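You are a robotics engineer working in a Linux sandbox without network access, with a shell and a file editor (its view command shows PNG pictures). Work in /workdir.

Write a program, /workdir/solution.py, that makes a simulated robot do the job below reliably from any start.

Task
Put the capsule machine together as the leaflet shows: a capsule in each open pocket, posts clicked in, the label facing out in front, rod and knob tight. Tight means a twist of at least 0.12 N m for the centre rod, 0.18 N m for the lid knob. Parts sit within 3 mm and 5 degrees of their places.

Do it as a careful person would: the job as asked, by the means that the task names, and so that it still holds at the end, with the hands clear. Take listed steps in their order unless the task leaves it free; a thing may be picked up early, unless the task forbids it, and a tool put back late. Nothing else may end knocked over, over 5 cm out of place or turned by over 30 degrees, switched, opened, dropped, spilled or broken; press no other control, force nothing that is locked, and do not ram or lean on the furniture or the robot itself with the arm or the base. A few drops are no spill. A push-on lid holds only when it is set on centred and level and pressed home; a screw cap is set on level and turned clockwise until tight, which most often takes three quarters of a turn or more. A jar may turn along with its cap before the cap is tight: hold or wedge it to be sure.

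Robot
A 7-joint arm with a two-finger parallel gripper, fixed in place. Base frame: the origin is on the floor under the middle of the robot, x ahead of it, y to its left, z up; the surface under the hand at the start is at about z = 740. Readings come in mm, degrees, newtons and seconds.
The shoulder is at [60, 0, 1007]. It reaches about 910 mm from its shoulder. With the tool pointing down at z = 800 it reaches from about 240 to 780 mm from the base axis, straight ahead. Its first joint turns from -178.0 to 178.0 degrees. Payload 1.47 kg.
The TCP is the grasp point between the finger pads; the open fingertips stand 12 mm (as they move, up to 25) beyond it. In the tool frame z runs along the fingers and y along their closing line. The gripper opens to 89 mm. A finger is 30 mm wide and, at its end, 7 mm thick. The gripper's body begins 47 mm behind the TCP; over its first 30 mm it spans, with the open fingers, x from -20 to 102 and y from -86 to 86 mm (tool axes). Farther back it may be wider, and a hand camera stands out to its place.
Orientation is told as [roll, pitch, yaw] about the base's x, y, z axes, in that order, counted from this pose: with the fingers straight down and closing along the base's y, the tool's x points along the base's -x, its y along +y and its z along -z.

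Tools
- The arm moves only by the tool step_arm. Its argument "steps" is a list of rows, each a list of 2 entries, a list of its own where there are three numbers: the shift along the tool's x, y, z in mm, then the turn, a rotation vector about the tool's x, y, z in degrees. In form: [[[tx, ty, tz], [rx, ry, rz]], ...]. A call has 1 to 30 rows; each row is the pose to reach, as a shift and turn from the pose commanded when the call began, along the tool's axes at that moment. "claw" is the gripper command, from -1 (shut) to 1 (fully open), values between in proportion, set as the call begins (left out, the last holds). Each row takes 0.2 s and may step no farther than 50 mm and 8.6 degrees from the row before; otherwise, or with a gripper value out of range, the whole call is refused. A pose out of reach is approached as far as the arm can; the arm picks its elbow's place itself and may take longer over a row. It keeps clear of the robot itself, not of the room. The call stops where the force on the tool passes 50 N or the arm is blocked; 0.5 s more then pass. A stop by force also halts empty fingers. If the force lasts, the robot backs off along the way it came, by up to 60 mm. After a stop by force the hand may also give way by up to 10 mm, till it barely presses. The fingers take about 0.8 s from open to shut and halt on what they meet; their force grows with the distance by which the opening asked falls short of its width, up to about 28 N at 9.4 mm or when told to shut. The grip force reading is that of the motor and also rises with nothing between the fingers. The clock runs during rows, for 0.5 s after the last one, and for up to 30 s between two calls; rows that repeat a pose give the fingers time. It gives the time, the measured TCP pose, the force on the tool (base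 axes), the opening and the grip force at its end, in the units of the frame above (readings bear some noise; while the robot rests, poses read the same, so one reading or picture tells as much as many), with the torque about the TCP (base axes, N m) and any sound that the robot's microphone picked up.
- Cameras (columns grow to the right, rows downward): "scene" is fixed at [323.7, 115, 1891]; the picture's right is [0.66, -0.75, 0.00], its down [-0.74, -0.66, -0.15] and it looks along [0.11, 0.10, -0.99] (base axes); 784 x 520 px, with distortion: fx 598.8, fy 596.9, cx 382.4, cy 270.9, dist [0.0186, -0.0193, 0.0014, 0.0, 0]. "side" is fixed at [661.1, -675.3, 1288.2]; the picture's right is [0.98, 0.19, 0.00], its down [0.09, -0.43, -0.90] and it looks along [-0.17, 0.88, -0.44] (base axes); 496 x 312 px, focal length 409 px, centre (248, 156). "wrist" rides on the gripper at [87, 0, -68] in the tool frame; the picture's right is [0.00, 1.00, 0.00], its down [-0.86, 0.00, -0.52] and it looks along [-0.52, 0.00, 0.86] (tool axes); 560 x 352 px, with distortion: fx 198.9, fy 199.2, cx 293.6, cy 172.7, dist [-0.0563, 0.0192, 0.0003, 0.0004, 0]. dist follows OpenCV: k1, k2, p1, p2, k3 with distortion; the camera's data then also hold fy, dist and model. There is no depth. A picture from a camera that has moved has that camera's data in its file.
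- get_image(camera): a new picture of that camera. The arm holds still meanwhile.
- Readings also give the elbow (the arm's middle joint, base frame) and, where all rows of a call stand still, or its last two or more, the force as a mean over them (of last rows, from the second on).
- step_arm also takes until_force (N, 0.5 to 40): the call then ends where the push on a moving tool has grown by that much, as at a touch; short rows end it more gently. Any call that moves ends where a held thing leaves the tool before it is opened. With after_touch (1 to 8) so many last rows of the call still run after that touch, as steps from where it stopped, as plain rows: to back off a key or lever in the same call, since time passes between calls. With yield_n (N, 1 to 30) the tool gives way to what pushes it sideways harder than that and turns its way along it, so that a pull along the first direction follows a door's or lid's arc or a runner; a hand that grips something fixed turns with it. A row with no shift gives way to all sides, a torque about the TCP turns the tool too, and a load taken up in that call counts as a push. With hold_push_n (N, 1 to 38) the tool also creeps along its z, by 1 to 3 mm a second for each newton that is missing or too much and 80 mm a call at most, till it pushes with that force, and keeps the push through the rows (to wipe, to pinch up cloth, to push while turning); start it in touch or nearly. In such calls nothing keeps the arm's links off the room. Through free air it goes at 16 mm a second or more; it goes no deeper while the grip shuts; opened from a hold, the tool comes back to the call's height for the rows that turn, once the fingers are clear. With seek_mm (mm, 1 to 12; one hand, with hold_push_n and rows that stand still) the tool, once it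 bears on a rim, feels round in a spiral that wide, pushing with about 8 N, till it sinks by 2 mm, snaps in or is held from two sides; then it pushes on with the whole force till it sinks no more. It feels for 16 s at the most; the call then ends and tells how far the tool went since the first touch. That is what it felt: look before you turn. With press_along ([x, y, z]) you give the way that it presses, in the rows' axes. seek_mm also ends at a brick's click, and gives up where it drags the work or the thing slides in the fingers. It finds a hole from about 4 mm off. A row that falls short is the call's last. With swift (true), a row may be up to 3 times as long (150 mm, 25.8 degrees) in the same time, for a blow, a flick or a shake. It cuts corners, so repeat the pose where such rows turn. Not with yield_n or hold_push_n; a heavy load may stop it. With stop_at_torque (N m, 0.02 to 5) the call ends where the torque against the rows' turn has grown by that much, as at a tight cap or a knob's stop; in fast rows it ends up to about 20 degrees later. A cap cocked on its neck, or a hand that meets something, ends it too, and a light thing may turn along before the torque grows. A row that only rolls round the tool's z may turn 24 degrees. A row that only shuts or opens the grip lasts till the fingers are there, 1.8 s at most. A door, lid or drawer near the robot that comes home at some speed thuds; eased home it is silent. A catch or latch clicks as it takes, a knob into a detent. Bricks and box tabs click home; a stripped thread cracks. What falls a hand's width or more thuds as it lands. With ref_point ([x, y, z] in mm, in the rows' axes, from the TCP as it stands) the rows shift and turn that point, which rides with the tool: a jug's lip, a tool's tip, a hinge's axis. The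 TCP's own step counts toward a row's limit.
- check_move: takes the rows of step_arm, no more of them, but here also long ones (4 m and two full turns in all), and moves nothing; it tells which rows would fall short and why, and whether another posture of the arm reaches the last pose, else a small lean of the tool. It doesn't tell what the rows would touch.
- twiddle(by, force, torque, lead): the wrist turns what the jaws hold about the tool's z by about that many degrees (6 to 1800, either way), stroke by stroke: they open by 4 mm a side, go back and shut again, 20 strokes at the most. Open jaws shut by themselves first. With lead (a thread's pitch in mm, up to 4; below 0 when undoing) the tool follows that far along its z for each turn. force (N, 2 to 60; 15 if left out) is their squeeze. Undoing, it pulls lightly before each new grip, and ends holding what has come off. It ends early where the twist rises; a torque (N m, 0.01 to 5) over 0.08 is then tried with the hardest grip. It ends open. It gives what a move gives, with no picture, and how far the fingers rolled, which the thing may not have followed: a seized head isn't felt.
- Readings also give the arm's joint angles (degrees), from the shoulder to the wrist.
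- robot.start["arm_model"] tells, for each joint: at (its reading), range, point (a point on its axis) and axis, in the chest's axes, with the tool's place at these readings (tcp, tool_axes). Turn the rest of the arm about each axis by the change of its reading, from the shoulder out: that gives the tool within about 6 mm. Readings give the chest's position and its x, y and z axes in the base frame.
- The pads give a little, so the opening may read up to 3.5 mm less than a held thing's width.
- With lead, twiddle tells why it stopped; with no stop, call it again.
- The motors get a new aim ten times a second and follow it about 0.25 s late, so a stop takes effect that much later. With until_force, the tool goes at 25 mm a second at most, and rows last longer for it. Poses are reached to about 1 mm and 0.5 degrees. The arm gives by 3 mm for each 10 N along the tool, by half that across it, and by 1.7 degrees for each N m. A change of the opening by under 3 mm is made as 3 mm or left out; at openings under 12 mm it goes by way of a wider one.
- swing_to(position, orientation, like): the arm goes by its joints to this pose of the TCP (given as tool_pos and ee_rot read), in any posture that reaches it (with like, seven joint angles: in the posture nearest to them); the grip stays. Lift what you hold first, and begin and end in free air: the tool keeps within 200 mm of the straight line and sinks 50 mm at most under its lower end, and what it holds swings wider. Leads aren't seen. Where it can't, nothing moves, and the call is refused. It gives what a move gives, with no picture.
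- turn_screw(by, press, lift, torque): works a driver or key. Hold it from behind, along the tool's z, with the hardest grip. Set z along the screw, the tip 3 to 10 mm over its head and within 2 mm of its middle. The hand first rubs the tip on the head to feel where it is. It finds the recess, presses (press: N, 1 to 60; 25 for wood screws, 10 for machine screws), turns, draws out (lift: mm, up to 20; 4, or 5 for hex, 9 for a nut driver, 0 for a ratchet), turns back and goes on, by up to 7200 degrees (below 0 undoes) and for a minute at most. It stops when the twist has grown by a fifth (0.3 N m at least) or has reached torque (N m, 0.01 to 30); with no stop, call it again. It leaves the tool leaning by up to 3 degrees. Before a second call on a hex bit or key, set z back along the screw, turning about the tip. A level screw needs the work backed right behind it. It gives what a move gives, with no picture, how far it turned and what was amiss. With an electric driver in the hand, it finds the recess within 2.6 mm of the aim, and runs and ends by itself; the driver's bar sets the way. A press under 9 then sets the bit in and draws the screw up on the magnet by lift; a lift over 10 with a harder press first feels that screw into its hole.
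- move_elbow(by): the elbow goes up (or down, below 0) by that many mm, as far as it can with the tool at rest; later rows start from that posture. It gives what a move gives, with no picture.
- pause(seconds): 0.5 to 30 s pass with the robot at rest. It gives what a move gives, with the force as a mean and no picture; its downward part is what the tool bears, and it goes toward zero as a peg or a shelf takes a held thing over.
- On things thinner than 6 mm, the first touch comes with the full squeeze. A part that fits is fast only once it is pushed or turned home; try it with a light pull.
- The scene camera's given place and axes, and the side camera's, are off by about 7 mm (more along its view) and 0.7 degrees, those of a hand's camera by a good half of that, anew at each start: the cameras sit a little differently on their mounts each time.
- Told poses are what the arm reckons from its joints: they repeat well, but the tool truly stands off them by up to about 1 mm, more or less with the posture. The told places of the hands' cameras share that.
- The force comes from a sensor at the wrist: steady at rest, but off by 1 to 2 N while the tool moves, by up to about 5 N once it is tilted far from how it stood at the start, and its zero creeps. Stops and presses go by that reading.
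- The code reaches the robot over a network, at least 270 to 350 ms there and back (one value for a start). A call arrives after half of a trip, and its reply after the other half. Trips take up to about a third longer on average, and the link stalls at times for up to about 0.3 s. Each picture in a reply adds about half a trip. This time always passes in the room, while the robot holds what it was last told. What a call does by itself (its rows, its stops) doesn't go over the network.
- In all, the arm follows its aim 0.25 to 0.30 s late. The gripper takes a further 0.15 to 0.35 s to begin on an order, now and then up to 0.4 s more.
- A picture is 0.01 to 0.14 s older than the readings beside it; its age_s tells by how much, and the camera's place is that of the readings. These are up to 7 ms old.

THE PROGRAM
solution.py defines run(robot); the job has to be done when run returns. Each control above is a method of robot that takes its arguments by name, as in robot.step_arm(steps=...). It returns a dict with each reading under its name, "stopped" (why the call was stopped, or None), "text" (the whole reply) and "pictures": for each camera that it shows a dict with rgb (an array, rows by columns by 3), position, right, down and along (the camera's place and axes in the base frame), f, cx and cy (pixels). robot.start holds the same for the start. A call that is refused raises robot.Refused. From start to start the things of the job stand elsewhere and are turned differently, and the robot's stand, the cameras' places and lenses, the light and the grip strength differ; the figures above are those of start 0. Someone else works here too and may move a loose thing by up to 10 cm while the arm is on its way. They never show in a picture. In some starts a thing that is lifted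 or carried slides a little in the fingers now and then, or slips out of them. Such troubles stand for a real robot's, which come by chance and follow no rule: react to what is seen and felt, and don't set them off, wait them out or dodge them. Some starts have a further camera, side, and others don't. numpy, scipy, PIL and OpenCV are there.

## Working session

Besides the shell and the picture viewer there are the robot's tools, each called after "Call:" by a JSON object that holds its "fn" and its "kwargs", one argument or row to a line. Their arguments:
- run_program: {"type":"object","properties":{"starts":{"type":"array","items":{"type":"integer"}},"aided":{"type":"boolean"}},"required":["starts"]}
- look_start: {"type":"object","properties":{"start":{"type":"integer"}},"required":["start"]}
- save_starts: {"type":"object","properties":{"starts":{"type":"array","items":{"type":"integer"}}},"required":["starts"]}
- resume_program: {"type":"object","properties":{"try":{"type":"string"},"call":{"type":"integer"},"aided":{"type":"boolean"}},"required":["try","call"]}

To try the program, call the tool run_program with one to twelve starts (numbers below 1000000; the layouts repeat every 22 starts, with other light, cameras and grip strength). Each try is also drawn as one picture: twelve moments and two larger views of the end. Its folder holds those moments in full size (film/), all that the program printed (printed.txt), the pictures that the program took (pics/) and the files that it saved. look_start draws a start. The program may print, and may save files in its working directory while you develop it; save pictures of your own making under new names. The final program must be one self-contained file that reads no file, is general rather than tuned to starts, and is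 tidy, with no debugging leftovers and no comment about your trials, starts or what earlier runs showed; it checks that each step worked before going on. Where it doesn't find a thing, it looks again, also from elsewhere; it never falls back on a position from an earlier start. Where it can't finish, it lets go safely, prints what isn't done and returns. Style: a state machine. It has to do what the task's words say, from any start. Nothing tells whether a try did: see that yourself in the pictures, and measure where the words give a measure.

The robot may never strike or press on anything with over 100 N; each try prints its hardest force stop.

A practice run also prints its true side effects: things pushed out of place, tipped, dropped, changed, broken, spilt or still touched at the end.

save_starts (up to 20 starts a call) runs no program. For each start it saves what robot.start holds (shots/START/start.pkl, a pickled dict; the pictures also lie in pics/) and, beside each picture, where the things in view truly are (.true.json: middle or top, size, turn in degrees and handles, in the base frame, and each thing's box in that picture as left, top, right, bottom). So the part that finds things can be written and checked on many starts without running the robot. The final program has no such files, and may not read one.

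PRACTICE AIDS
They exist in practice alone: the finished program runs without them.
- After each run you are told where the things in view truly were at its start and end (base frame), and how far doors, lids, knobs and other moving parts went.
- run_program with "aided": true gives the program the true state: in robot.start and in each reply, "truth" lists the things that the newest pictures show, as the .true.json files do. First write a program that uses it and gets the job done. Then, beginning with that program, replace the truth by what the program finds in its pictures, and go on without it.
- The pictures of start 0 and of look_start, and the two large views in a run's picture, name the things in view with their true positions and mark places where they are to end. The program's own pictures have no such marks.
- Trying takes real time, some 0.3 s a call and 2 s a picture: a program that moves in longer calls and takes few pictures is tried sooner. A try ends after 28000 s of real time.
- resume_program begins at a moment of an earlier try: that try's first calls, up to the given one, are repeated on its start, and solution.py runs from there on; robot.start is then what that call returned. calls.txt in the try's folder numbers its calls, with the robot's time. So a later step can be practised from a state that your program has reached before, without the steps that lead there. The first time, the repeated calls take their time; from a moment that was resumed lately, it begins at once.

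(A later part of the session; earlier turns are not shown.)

View /workdir/runs/037_start184/film.png

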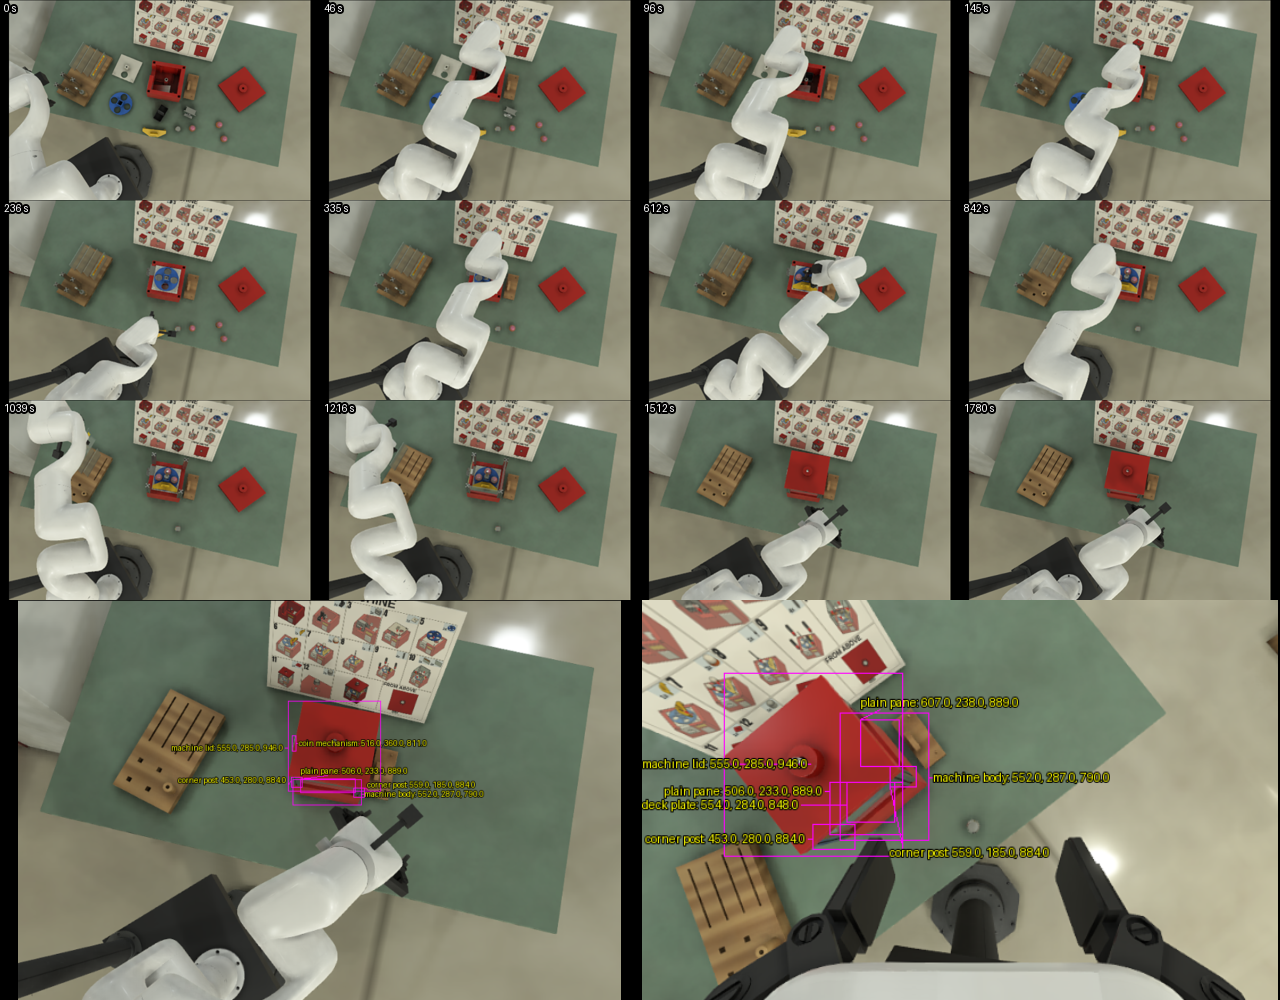

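View /workdir/runs/037_start177/film.png

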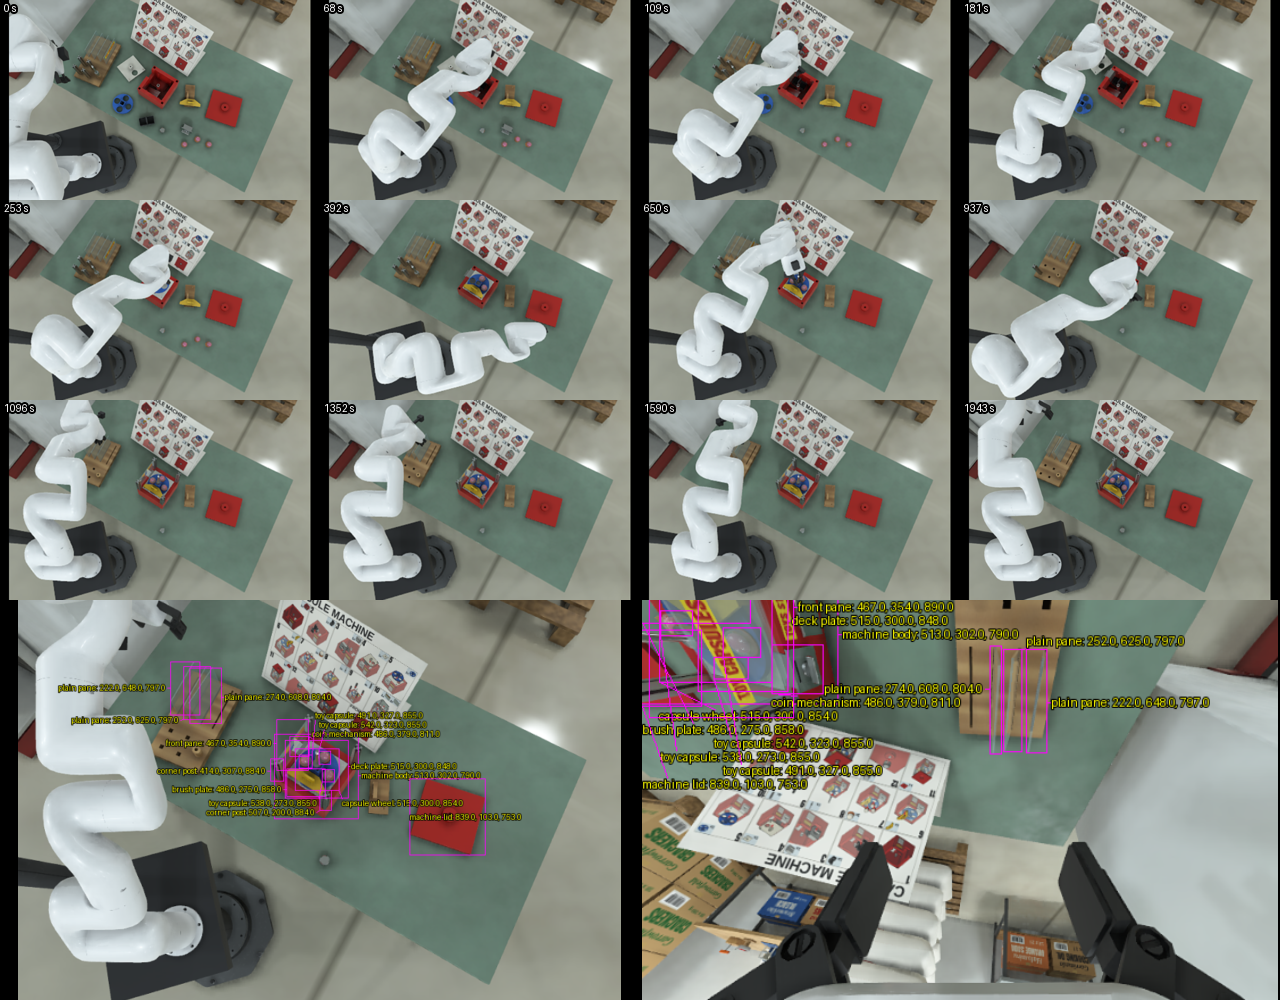

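```bash
cd /workdir && sed -n 520,1010p solution.py
```

```text
def in_sight(points, eye, things):
    seen = np.ones(len(points), bool)
    for shape, pose in things:
        back = inverse(pose)
        seen &= ~shape.hides(carry(back, points), carry(back, eye))
    return seen


def facing(edges, eye):
    """Which edge samples count for an eye, given in the shape's frame."""
    view = eye - edges[:, :3]
    return edges[:, 7] * view[..., 2] * (view[..., 0] * edges[:, 4] - view[..., 1] * edges[:, 3]) <= 0


def thinned(rows, limit):
    return rows[np.linspace(0, len(rows) - 1, min(limit, len(rows))).astype(int)]


def visible_edges(picture, shape, pose, others=(), every=False):
    """Points and directions, in the shape's frame, of the edge samples that face the camera."""
    eye = carry(inverse(pose), picture.pose[:3, 3])
    edges = shape.all_edges if every or tilt_of(pose) > TIPPED else shape.edges
    edges = edges[facing(edges, eye)]
    points = edges[:, :3] + edges[:, 6:7] * unit(np.cross(edges[:, 3:6], edges[:, :3] - eye))
    seen = in_sight(carry(pose, points), picture.pose[:3, 3], [(shape, pose), *others])
    return points[seen], edges[seen, 3:6]


def edges_shown(pictures, shape, pose, others):
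    """For each edge sample that faces a camera, whether its picture shows it."""
    return np.concatenate([p.lookup(p.clear, p.project(carry(pose, visible_edges(p, shape, pose, others)[0])))
                           for p in pictures])


def outline_in(picture, to_camera, points, directions):
    """Pixels and normals of edge samples."""
    pixels = picture.pixels(carry(to_camera, points))
    along = unit(picture.pixels(carry(to_camera, points + 0.1 * directions)) - pixels)
    return pixels, along[:, ::-1] * [-1, 1]


def fit_edges(views, to_cameras, spread, reaches):
    """Finds the values that lay the edge samples of views on the pictures' edges.

    views lists (picture, points, directions); to_cameras(values) gives for each view the pose of
    its samples in the camera; spread tells how far from zero each value is expected to be.
    Returns the values and the share of samples that lie on an edge."""
    spread = np.array(spread, float)
    free = np.flatnonzero(spread)
    values, support = np.zeros(len(spread)), 0.0
    for reach in reaches:
        poses = to_cameras(values)
        nudged = [to_cameras(values + 0.01 * np.eye(len(values))[i]) for i in free]
        slopes, misses, strengths = [], [], []
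        for k, (picture, points, directions) in enumerate(views):
            pixels, normals = outline_in(picture, poses[k], points, directions)
            shown = picture.lookup(picture.clear, pixels) > 0
            if not shown.any():
                continue
            points, pixels, normals = points[shown], pixels[shown], normals[shown]
            miss, strength = picture.nearest_edges(pixels, normals, reach)
            moves = [((picture.pixels(carry(n[k], points)) - pixels) * normals).sum(1) for n in nudged]
            slopes.append(np.transpose(moves) / 0.01)
            misses.append(miss)
            strengths.append(strength)
        if sum(map(len, misses)) < 8:
            return values, 0.0
        slope, miss, strength = np.vstack(slopes), np.concatenate(misses), np.concatenate(strengths)
        trust = np.clip(strength / WEAKEST_EDGE - 0.7, 0, 2)
        step = np.zeros(len(free))
        for scale in (reach, reach / 2, reach / 4, reach / 4):
            weight = trust / (1 + ((miss - slope @ step) / scale) ** 2)
            stiffness = slope.T @ (slope * weight[:, None]) + np.diag(spread[free] ** -2)
            step = np.linalg.solve(stiffness, slope.T @ (weight * miss) - values[free] / spread[free] ** 2)
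        values[free] += step
        support = np.mean((abs(miss - slope @ step) < 0.7) & (strength > WEAKEST_EDGE))
    return values, support


def refine(pictures, shape, pose, spread=(5, 5, 0, 0, 0, 5), others=(), axes=None, reaches=(3, 2, 1.5, 1.2)):
    """Fits a thing's pose, letting it shift along and turn about axes (the base's if left out)."""
    if axes is None:
        axes = frame(*carry(pose, [0, 0, shape.middle[2]]))
    views = [(p, *visible_edges(p, shape, pose, others)) for p in pictures]
    cameras, rest = [inverse(p.pose) @ axes for p in pictures], inverse(axes) @ pose
    values, support = fit_edges(views, lambda v: [c @ twist(v) @ rest for c in cameras], spread, reaches)
    return axes @ twist(values) @ rest, support


def colour_worth(pictures, shape, pose, others=()):
    """How well a thing's painted points show their colour, up to 1."""
    hits, paints = [], CAPSULE_FOOT if shape is CAPSULE and tilt_of(pose) > 135 else shape.paints
    for picture, (colour, points) in itertools.product(pictures, paints.items()):
        points = carry(pose, points)
        pixels = picture.project(points[in_sight(points, picture.pose[:3, 3], others)])
        hits.extend(picture.lookup(picture.colours[colour], pixels[picture.lookup(picture.clear, pixels) > 0]))
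    return min(1.0, 0.15 + (np.mean(hits) if len(hits) > 6 else not shape.paints))


def search(picture, shape, poses, span, keep=3, plane=np.eye(3)[:2]):
    """Slides each pose by up to span within plane and returns those that match the picture best."""
    middle = carry(poses[0], [0, 0, shape.height])
    scale = np.linalg.norm(picture.project(middle + plane) - picture.project(middle), axis=1).max()
    count = int(np.clip(span * scale / 1.5, 1, 10))
    steps = np.linspace(-span, span, 2 * count + 1)
    shifts = np.array(list(itertools.product(steps, steps))) @ plane
    moves = (shifts @ picture.pose[:3, :3])[:, None].astype(np.float32)

    def score(image, points, *layer):
        pixels = picture.pixels(points.astype(np.float32) + moves)
        shown = picture.lookup(picture.clear, pixels) > 0
        return np.where(shown, picture.lookup(image, pixels, *layer), 0.3).mean(1)

    ranked = []
    for pose in poses:
        to_camera = inverse(picture.pose) @ pose
        points, directions = (thinned(rows, 100) for rows in visible_edges(picture, shape, pose))
        if len(points) < 6:
            continue
        normals = outline_in(picture, to_camera, points, directions)[1]
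        layer = np.round(np.arctan2(normals[:, 1], normals[:, 0]) / np.pi * DIRECTIONS).astype(int)
        total = score(picture.edge_maps, carry(to_camera, points), layer % DIRECTIONS)
        for colour, painted in shape.paints.items():
            total += 0.6 * score(picture.colours[colour], carry(to_camera, painted))
        ranked.append((total.max(), shifted(pose, shifts[total.argmax()])))
    ranked.sort(key=lambda entry: -entry[0])
    return [pose for _, pose in ranked[:keep]]


def locate(pictures, shape, poses, span, spread=(5, 5, 0, 0, 0, 5), others=(), keep=3):
    """The best fit near any of poses, searched in the first picture, and its quality from 0 to 1."""
    best = poses[0], 0.0
    for start in (poses[0], *search(pictures[0], shape, poses, span, keep)):
        pose, quality = refine(pictures, shape, start, spread, others)
        quality *= colour_worth(pictures, shape, pose, others)
        if quality > best[1]:
            best = pose, quality
    return best


def all_turns(shape, point, z=TABLE):
    """Upright poses at a point that cover every way a thing can be turned."""
    step = np.clip(500 / shape.radius, 3, 10)
    turns = np.arange(0, 360 / shape.symmetry, step) if shape.symmetry else [0]
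    return [frame(point[0], point[1], z, turn) for turn in turns]


def by_view(pictures, point):
    """The pictures that show a point, those that look straightest down on it first."""
    around = np.asarray(point) + [[x, y, 0] for x, y in [(0, 0), *oblong(25, 25)]]

    def badness(picture):
        hidden = 1 - picture.lookup(picture.clear, picture.project(around)).mean()
        return hidden + unit(point - picture.pose[:3, 3])[2]
    return sorted((p for p in pictures if badness(p) < 0), key=badness)


def calibrate(pictures, body):
    """Fits the hand camera's correction along with the body's pose; returns that pose and the support."""
    camera = pictures[0].camera
    for reaches in ((12, 9, 6, 4), (3, 2, 1.5, 1.2, 1.2)):
        views = [(p, *visible_edges(p, BODY, body)) for p in pictures]
        cameras = [inverse(p.pose) @ body for p in pictures]
        values, support = fit_edges(views, lambda v: [inverse(twist(v)) @ c @ twist(v[6:]) for c in cameras],
                                    (4, 4, 4, 0.4, 0.4, 0.4, 8, 8, 0, 0, 0, 3), reaches)
        camera.correction, body = camera.correction @ twist(values), body @ twist(values[6:])
        for picture in pictures:
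            vars(picture).pop("clear", None)
    return body, support




def fit_in_hand(picture, shape, held, pinch, doubt, may_sink):
    """A held part's pose in the tool's frame.

    One view tells little along its line of sight. So a move between the pads is believed only
    where it fits clearly better than none, and a slide downward most readily."""
    gripped, axes = picture.tool @ held, picture.tool @ pinch
    axes = axes @ frame(pitch=np.degrees(np.arctan2(axes[2, 0], axes[2, 2])))
    is_broad = shape in (MECHANISM, DECK, WHEEL, BRUSH, LID)
    crosswise = abs(shape.all_edges[:, 3:6] @ held[1, :3]) > 0.5
    drawn = shape if is_broad else shape.drawn_as(shape.all_edges[crosswise & (shape.all_edges[:, 6] == 0)])

    def fit(start, across, down, swing, cost):
        spread = (across, 0.5, down, 0.2, swing, 0.2 * bool(shape.symmetry))
        pose, quality = refine([picture], drawn, start, spread, axes=axes, reaches=(2, 1.5, 1.2))
        change = inverse(axes) @ pose @ inverse(gripped) @ axes
        cost += abs(np.r_[change[[0, 2], 3], turn_of(change)[1]]) @ [0.02, 0.004, 0.008]
        return pose, quality - doubt * cost

    pose, worth = fit(gripped, 1, 0.5, 0.7, 0) if is_broad else fit(gripped, 0.3, 0.3, 0.1, 0)
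    swung = [axes @ frame(pitch=pitch) @ inverse(axes) @ gripped for pitch in range(-30, 31)]
    fits = [fit(start, 0.3 + across, 2 if may_sink else 0.5, swing, 0.03 + 0.12 * max(across, swing))
            for across, (starts, swing) in itertools.product((0, 1), (([gripped], 0.1), (swung, 1)))
            for start in search(picture, drawn, starts, 12, 4, (axes[:3, [0, 2]] * [across, may_sink]).T)]
    slid, slid_worth = max(fits, key=lambda entry: entry[1], default=(pose, 0))
    if shape is not PANE and slid_worth > max(worth, 0.45):
        return inverse(picture.tool) @ slid
    return inverse(picture.tool) @ pose if is_broad and worth > 0.55 else held


# ---------------------------------------------------------------- finding things on the table

ON_TABLE = (5, 5, 0, 0, 0, 5)
ANY_WAY = (5, 5, 5, 8, 8, 8)
# The height and the least and greatest area of the patch of colour that gives a thing away.
PATCHES = {BODY: (80, 12000, 60000), RACK: (22, 12000, 70000), LID: (12, 9000, 40000),
           WHEEL: (10, 2500, 14000), DECK: (5, 5000, 19000), BRUSH: (19, 1000, 6000),
           STAND: (8, 500, 10000), DRAWER: (30, 1400, 8000), CAPSULE: (24, 80, 1100),
           MECHANISM: (52, 350, 4500), KNOB: (22, 120, 1300)}


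def resting_poses(shape, point):
    """The ways in which a thing may lie at a point, and how far a fit may stray from them."""
    if shape is not BRUSH:
        return all_turns(shape, point), ON_TABLE
    leans = [frame(z=z, pitch=pitch) @ frame(z=-19) for z, pitch in ((15, -26), (22, 0), (19, 28))]
    return [pose @ lean for pose in all_turns(shape, point) for lean in leans], ANY_WAY


def table_outline(pictures):
    corners = []
    for picture in pictures:
        mask = cv2.morphologyEx(picture.colours["green"] & picture.clear, cv2.MORPH_OPEN, np.ones((7, 7)))
        for contour in cv2.findContours(mask, cv2.RETR_EXTERNAL, cv2.CHAIN_APPROX_SIMPLE)[0]:
            if cv2.contourArea(contour) > 0.02 * mask.size:
                corners.extend(picture.on_level(contour, TABLE)[:, :2])
    return cv2.convexHull(np.array(corners, np.float32)) if corners else None


def table_sides(table):
    """The two corners of each side, in the order that has the table on the left; the ends come first."""
    corners = cv2.boxPoints(cv2.minAreaRect(table))
    return sorted(zip(corners, np.roll(corners, -1, 0)), key=lambda side: np.linalg.norm(side[1] - side[0]))


def inside(table, point):
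    """How far a point lies within the table's edge."""
    return cv2.pointPolygonTest(table, (float(point[0]), float(point[1])), True)


def sightings(pictures, shape, table, others):
    """Poses and qualities of all that looks like a shape and is none of others, the best first."""
    height, smallest, largest = PATCHES[shape]
    seeds, found = [], []
    for picture in pictures:
        for seed in picture.blobs(next(iter(shape.paints)), TABLE + height, smallest, largest):
            ray = seed + np.arange(-12, 300, 4)[:, None] * unit(picture.pose[:3, 3] - seed)
            if inside(table, seed) > -15 and distance_to(ray, others).min() > 1:
                seeds.append((unit(seed - picture.pose[:3, 3])[2], seed))
    tried = []
    for _, seed in sorted(seeds, key=lambda entry: entry[0])[:12]:
        views = by_view(pictures, seed)
        if not views or any(np.linalg.norm((seed - point)[:2]) < near for point, near in tried):
            continue
        poses, spread = resting_poses(shape, seed)
        span = 40 if shape is STAND else np.clip(0.25 * shape.radius, 8, 30)
        pose, quality = locate(views, shape, poses, span, spread, others, keep=8 if shape is BRUSH else 3)
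        tried.append((seed, max(span / 2, 0.6 * shape.radius * (quality > 0.6))))
        found.append((pose, quality))
    distinct = []
    for pose, quality in sorted(found, key=lambda entry: -entry[1]):
        if all(gap(pose, other)[0] > 20 for other, _ in distinct):
            distinct.append((pose, quality))
    return distinct


def facing_front(pictures, body):
    """Of the body's four look-alike turns, the one with the notch in the front wall."""
    def mismatch(pose):
        notch = Shape(BODY.solids, [outline(oblong(24, 9.5, -30, -70.5), 100, 2)])
        along = abs(notch.edges[:, 3]) > 0.5
        supports = []
        for chosen in (along, ~along):
            part = Shape(BODY.solids, [notch.edges[chosen]])
            supports.append(refine(pictures, part, pose, (0.1, 0.1, 0, 0, 0, 0), reaches=(1.2,))[1])
        return supports[0] - supports[1]
    return min((body @ frame(yaw=turn) for turn in (0, 90, 180, 270)), key=mismatch)


def find_leaflet(pictures, table, shoulder):
    """The pose of the standing leaflet, from the long straight foot of its white sheet."""
    best = None, 0.4
    for picture in pictures:
        mask = cv2.morphologyEx(picture.colours["pale"] & picture.clear, cv2.MORPH_CLOSE, np.ones((7, 7)))
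        for contour in cv2.findContours(mask, cv2.RETR_LIST, cv2.CHAIN_APPROX_SIMPLE)[0]:
            corners = picture.on_level(cv2.approxPolyDP(contour, 3, True), TABLE + 5)
            for a, b in zip(corners, np.roll(corners, 1, 0)):
                if not 140 < np.linalg.norm(b - a) < 450 or min(inside(table, a), inside(table, b)) < 20:
                    continue
                if np.cross(b - a, a - shoulder)[2] < 0:
                    a, b = b, a
                along = unit(b - a)
                yaw = np.degrees(np.arctan2(along[1], along[0]))
                poses = [frame(*middle[:2], TABLE, yaw) for middle in (a + 210 * along, b - 210 * along)]
                views = [picture, *(p for p in pictures if p is not picture)]
                best = max(best, locate(views, LEAFLET, poses, 12), key=lambda entry: entry[1])
    return best[0]


def label_share(pictures, pane):
    """How much of the label's yellow shows on a pane's -y side, whichever way the pane leans."""
    shares = [0.0]
    for picture, lean in itertools.product(pictures, (-PANE_LEAN, PANE_LEAN)):
        points = carry(pane @ frame(roll=lean), LABEL)
        if unit(picture.pose[:3, 3] - points.mean(0)) @ pane[:3, 1] < -0.25:
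            yellow = picture.colours["yellow"] & picture.clear
            shares.append(picture.lookup(yellow, picture.project(points)).mean())
    return max(shares)


def label_match(pictures, pane):
    """How well the label shows where a pose has it: bright from the front and dull from behind."""
    total, points = 0.0, carry(pane, LABEL)
    for picture in pictures:
        front = -unit(picture.pose[:3, 3] - points.mean(0)) @ pane[:3, 1]
        bright, dull = (picture.lookup(picture.colours[colour] & picture.clear, picture.project(points)).mean()
                        for colour in ("yellow", "straw"))
        total += abs(front) * (bright + dull) + front * (3 * bright - dull)
    return total


def mark_match(pictures, shape, pose):
    """How clearly a part's dark mark shows where a pose has it; below zero where it is missing."""
    total, (*rows, normal, slant) = 0.0, MARKS[shape]
    for picture in pictures:
        if unit(carry(inverse(pose), picture.pose[:3, 3])) @ normal > np.cos(np.radians(slant)):
            light = picture.rgb.sum(2)
            mark, beside = (picture.lookup(light, picture.project(carry(pose, row[:, :3]))) for row in rows)
            total += 0.82 - np.percentile(mark, 15) / (np.median(beside) + 0.01)
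    return total


def fit_knob(pictures, pose, others):
    """Slides the knob into its best fit. It is a mirror, so its outline hardly shows once it lies; the
    quality is the share of the sheen nearby that is explained if all that faces one way looks the same."""
    points, normals, facets = KNOB_SURFACE
    areas = [np.maximum(normals @ unit(carry(inverse(pose), eye)), 0)
             * in_sight(carry(pose, points), eye, [(KNOB, pose), *others]) for eye in (p.pose[:3, 3] for p in pictures)]
    for step in (8, 5, 3, 2, 1, 0.5):
        shifts, explained = step * np.array(list(itertools.product((0, -1, 1), (0, -1, 1), [0]))), 0
        for picture, area in zip(pictures, areas):
            seen = picture.lookup(picture.sheen, picture.project(carry(pose, points) + shifts[:, None]), ...)
            explained += ((seen * area @ facets) ** 2 / (area @ facets + 1)).sum((0, 2))
        pose = shifted(pose, shifts[explained.argmax()])
    middle = carry(pose, KNOB.middle)
    disc = np.array([cell for cell in itertools.product(range(-22, 23), repeat=2) if np.hypot(*cell) < 22])
    nearby = [p.lookup(p.sheen, p.project(middle + disc @ null_space([middle - p.pose[:3, 3]]).T), ...)
              for p in pictures]
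    return pose, explained.max() / (np.square(nearby).sum() + 30)


# ---------------------------------------------------------------- finding a part that has fallen

def table_grid(table, pitch, margin):
    low, high = table.min((0, 1)), table.max((0, 1))
    points = itertools.product(np.arange(low[0], high[0], pitch), np.arange(low[1], high[1], pitch), [TABLE])
    return np.array([point for point in points if inside(table, point) > margin])


def grounded(points, things):
    """Points moved up or down to the top of whatever stands there."""
    levels = TABLE + np.arange(208, -1, -2.0)
    columns = np.repeat(np.array(points, float)[:, None], len(levels), 1)
    columns[..., 2] = levels
    solid = distance_to(columns, [thing for thing in things if thing[0] not in (PANE, POST, ROD)], 1) <= 0
    solid[:, -1] = True
    return columns[np.arange(len(columns)), solid.argmax(1)]


def unexplained(picture, things, table):
    """A picture in which the leaflet and the edges of the table and of the things count as hidden."""
    mask = picture.clear.copy()
    rim = carry(inverse(picture.pose), outline(list(table[:, 0]), TABLE, 1)[:, :3])
    for pixel in picture.pixels(rim[rim[:, 2] > 50]):
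        cv2.circle(mask, np.round(pixel).astype(int).tolist(), 3, 0, -1)
    for shape, pose in things:
        if shape is LEAFLET:
            hull = cv2.convexHull(picture.project(carry(pose, shape.skin)).astype(np.int32))
            cv2.polylines(cv2.fillConvexPoly(mask, hull, 0), [hull], True, 0, 8)
        points, directions = visible_edges(picture, shape, pose, every=True)
        ends = picture.project(carry(pose, points[:, None] + [[-2.5], [2.5]] * directions[:, None]))
        cv2.polylines(mask, list(np.round(ends).astype(np.int32)), False, 0, 2)
    rest = copy.copy(picture)
    rest.clear = mask
    return rest


def own_support(rests, shape, pose, quality, others):
    """What is left of a fit's quality in pictures from which the edges of other things are gone."""
    quality = min(quality, 0.05 + refine(rests, shape, pose, (0.1, 0.1, 0, 0, 0, 0), others, reaches=(1.2,))[1])
    own = edges_shown(rests, shape, pose, others)
    return quality * min(1.0, own.sum() / (0.3 * len(own) + 10))


def match_scores(pictures, maps, shape, poses):
    """How well each of many poses matches the pictures' edge maps and colours."""
    edges, total = thinned(shape.all_edges, 60).astype(np.float32), 0.0
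    for picture, image in zip(pictures, maps):
        to_camera = (inverse(picture.pose) @ poses).astype(np.float32)
        turns, shifts = to_camera[:, :3, :3].transpose(0, 2, 1), to_camera[:, None, :3, 3]
        points = edges[:, :3] @ turns + shifts
        normals = unit(np.cross(edges[:, 3:6] @ turns, points))
        layer = np.round(np.arctan2(normals[..., 1], normals[..., 0]) / np.pi * DIRECTIONS).astype(int)
        total += picture.lookup(image, picture.pixels(points + edges[:, 6:7] * normals), layer % DIRECTIONS).mean(1)
        for colour, painted in shape.paints.items():
            pixels = picture.pixels(thinned(painted, 10).astype(np.float32) @ turns + shifts)
            total += 0.3 / len(shape.paints) * picture.lookup(picture.colours[colour], pixels).mean(1)
    return total


def strewn(shape, seeds, random):
    """For each seed a pose that rests at its level, on a face or leaning on an edge."""
    count = len(seeds)
    angles = np.c_[random.uniform(0, 360, count), random.uniform(-45, 45, count) * random.integers(0, 2, count)]
    faces = Rotation.create_group("O").as_matrix()[random.integers(0, 24, count)]
    turns = Rotation.from_euler("ZX", angles, degrees=True).as_matrix() @ faces
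    poses = np.tile(np.eye(4), (count, 1, 1))
    poses[:, :3, :3] = turns
    poses[:, :3, 3] = seeds - (turns @ random.choice(shape.all_edges, count)[:, :3, None])[..., 0]
    poses[:, 2, 3] = seeds[:, 2] - (turns[:, 2] @ shape.skin.T).min(1)
    return poses


def jostled(shape, poses, size, random):
    """Poses moved at random so that their edges shift by about size; half of them stay level."""
    values = random.normal(0, size, (len(poses), 6)) * random.uniform(0.2, 1.2, (len(poses), 1))
    values[::2, 2:5] = 0
    moved = poses.copy()
    moved[:, :3, :3] = Rotation.from_rotvec(1.5 * values[:, 3:] / shape.radius).as_matrix() @ poses[:, :3, :3]
    moved[:, :3, 3] += values[:, :3] + (poses - moved)[:, :3, :3] @ shape.middle
    return moved


def hunt(pictures, shape, seeds, table, others, random):
    """Likely poses, the best first, of a part that may lie at any of seeds and in any way."""
    fresh = [np.where(unexplained(p, others, table).clear, p.edge_maps, np.float32(0.12)) for p in pictures]

    @lru_cache(maxsize=1)
    def maps(size):
        kernel = np.ones((2 * size - 1, 2 * size - 1))
        return [np.array([cv2.GaussianBlur(cv2.dilate(cv2.blur(layer, (2, 2)), kernel), (0, 0), 0.6 * size)
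                          for layer in layers]) for layers in fresh]

    seeds = grounded(seeds, others)
    odds = np.ones(len(seeds))
    for picture, layers in zip(pictures, fresh):
        signs = sum((picture.colours[colour] for colour in shape.paints), layers.max(0))
        odds *= 0.05 + picture.lookup(cv2.GaussianBlur(signs, (0, 0), 4), picture.project(seeds + 8 * UP))
    poses, scores = [], []
    for _ in range(20):
        poses.append(strewn(shape, random.choice(seeds, 4000, p=odds / odds.sum()), random))
        scores.append(match_scores(pictures, maps(3), shape, poses[-1]))
    poses, scores = np.concatenate(poses), np.concatenate(scores)
    for size, keep in ((3, 400), (3, 250), (2, 150), (2, 100), (2, 60), (1, 40), (1, 30), (1, 20), (1, 16)):
        poses = poses[np.argsort(-scores)[:8 * keep]]
        sunk = distance_to(np.array([carry(pose, thinned(shape.skin, 40)) for pose in poses]), others, 1).min(1)
        poses = poses[np.argsort(sunk < -3 * size, kind="stable")]
        cells = np.round(np.c_[(poses[:, :3, :3] @ shape.middle + poses[:, :3, 3]) / 20, 1.5 * poses[:, :3, 2]])
        poses = poses[np.sort(np.unique(cells, axis=0, return_index=True)[1])[:keep]]
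        for _ in range(2):
            brood = jostled(shape, np.repeat(poses, 24, 0), 1.6 * size, random)
            brood[::24] = poses
            scores = match_scores(pictures, maps(size), shape, brood).reshape(-1, 24)
            poses, scores = brood[24 * np.arange(len(poses)) + scores.argmax(1)], scores.max(1)
    return list(poses[np.argsort(-scores)])


def flips(shape, pose):
    """A pose and those turned half round about the part's middle."""
    middle = frame(*shape.middle)
    return [pose @ middle @ frame(yaw=yaw, roll=roll) @ inverse(middle) for roll in (0, 180) for yaw in (0, 180)]


# ---------------------------------------------------------------- the arm

WIDE_OPEN = 88.8
TRAVEL_ROOM = 30.0
UNREACHED = -999.0


class Setback(Exception):
    """A step did not go as it should."""


class Kinematics:
    """The arm's joints, for many poses at a time."""

    def __init__(self, start):
        model = start["arm_model"]
```

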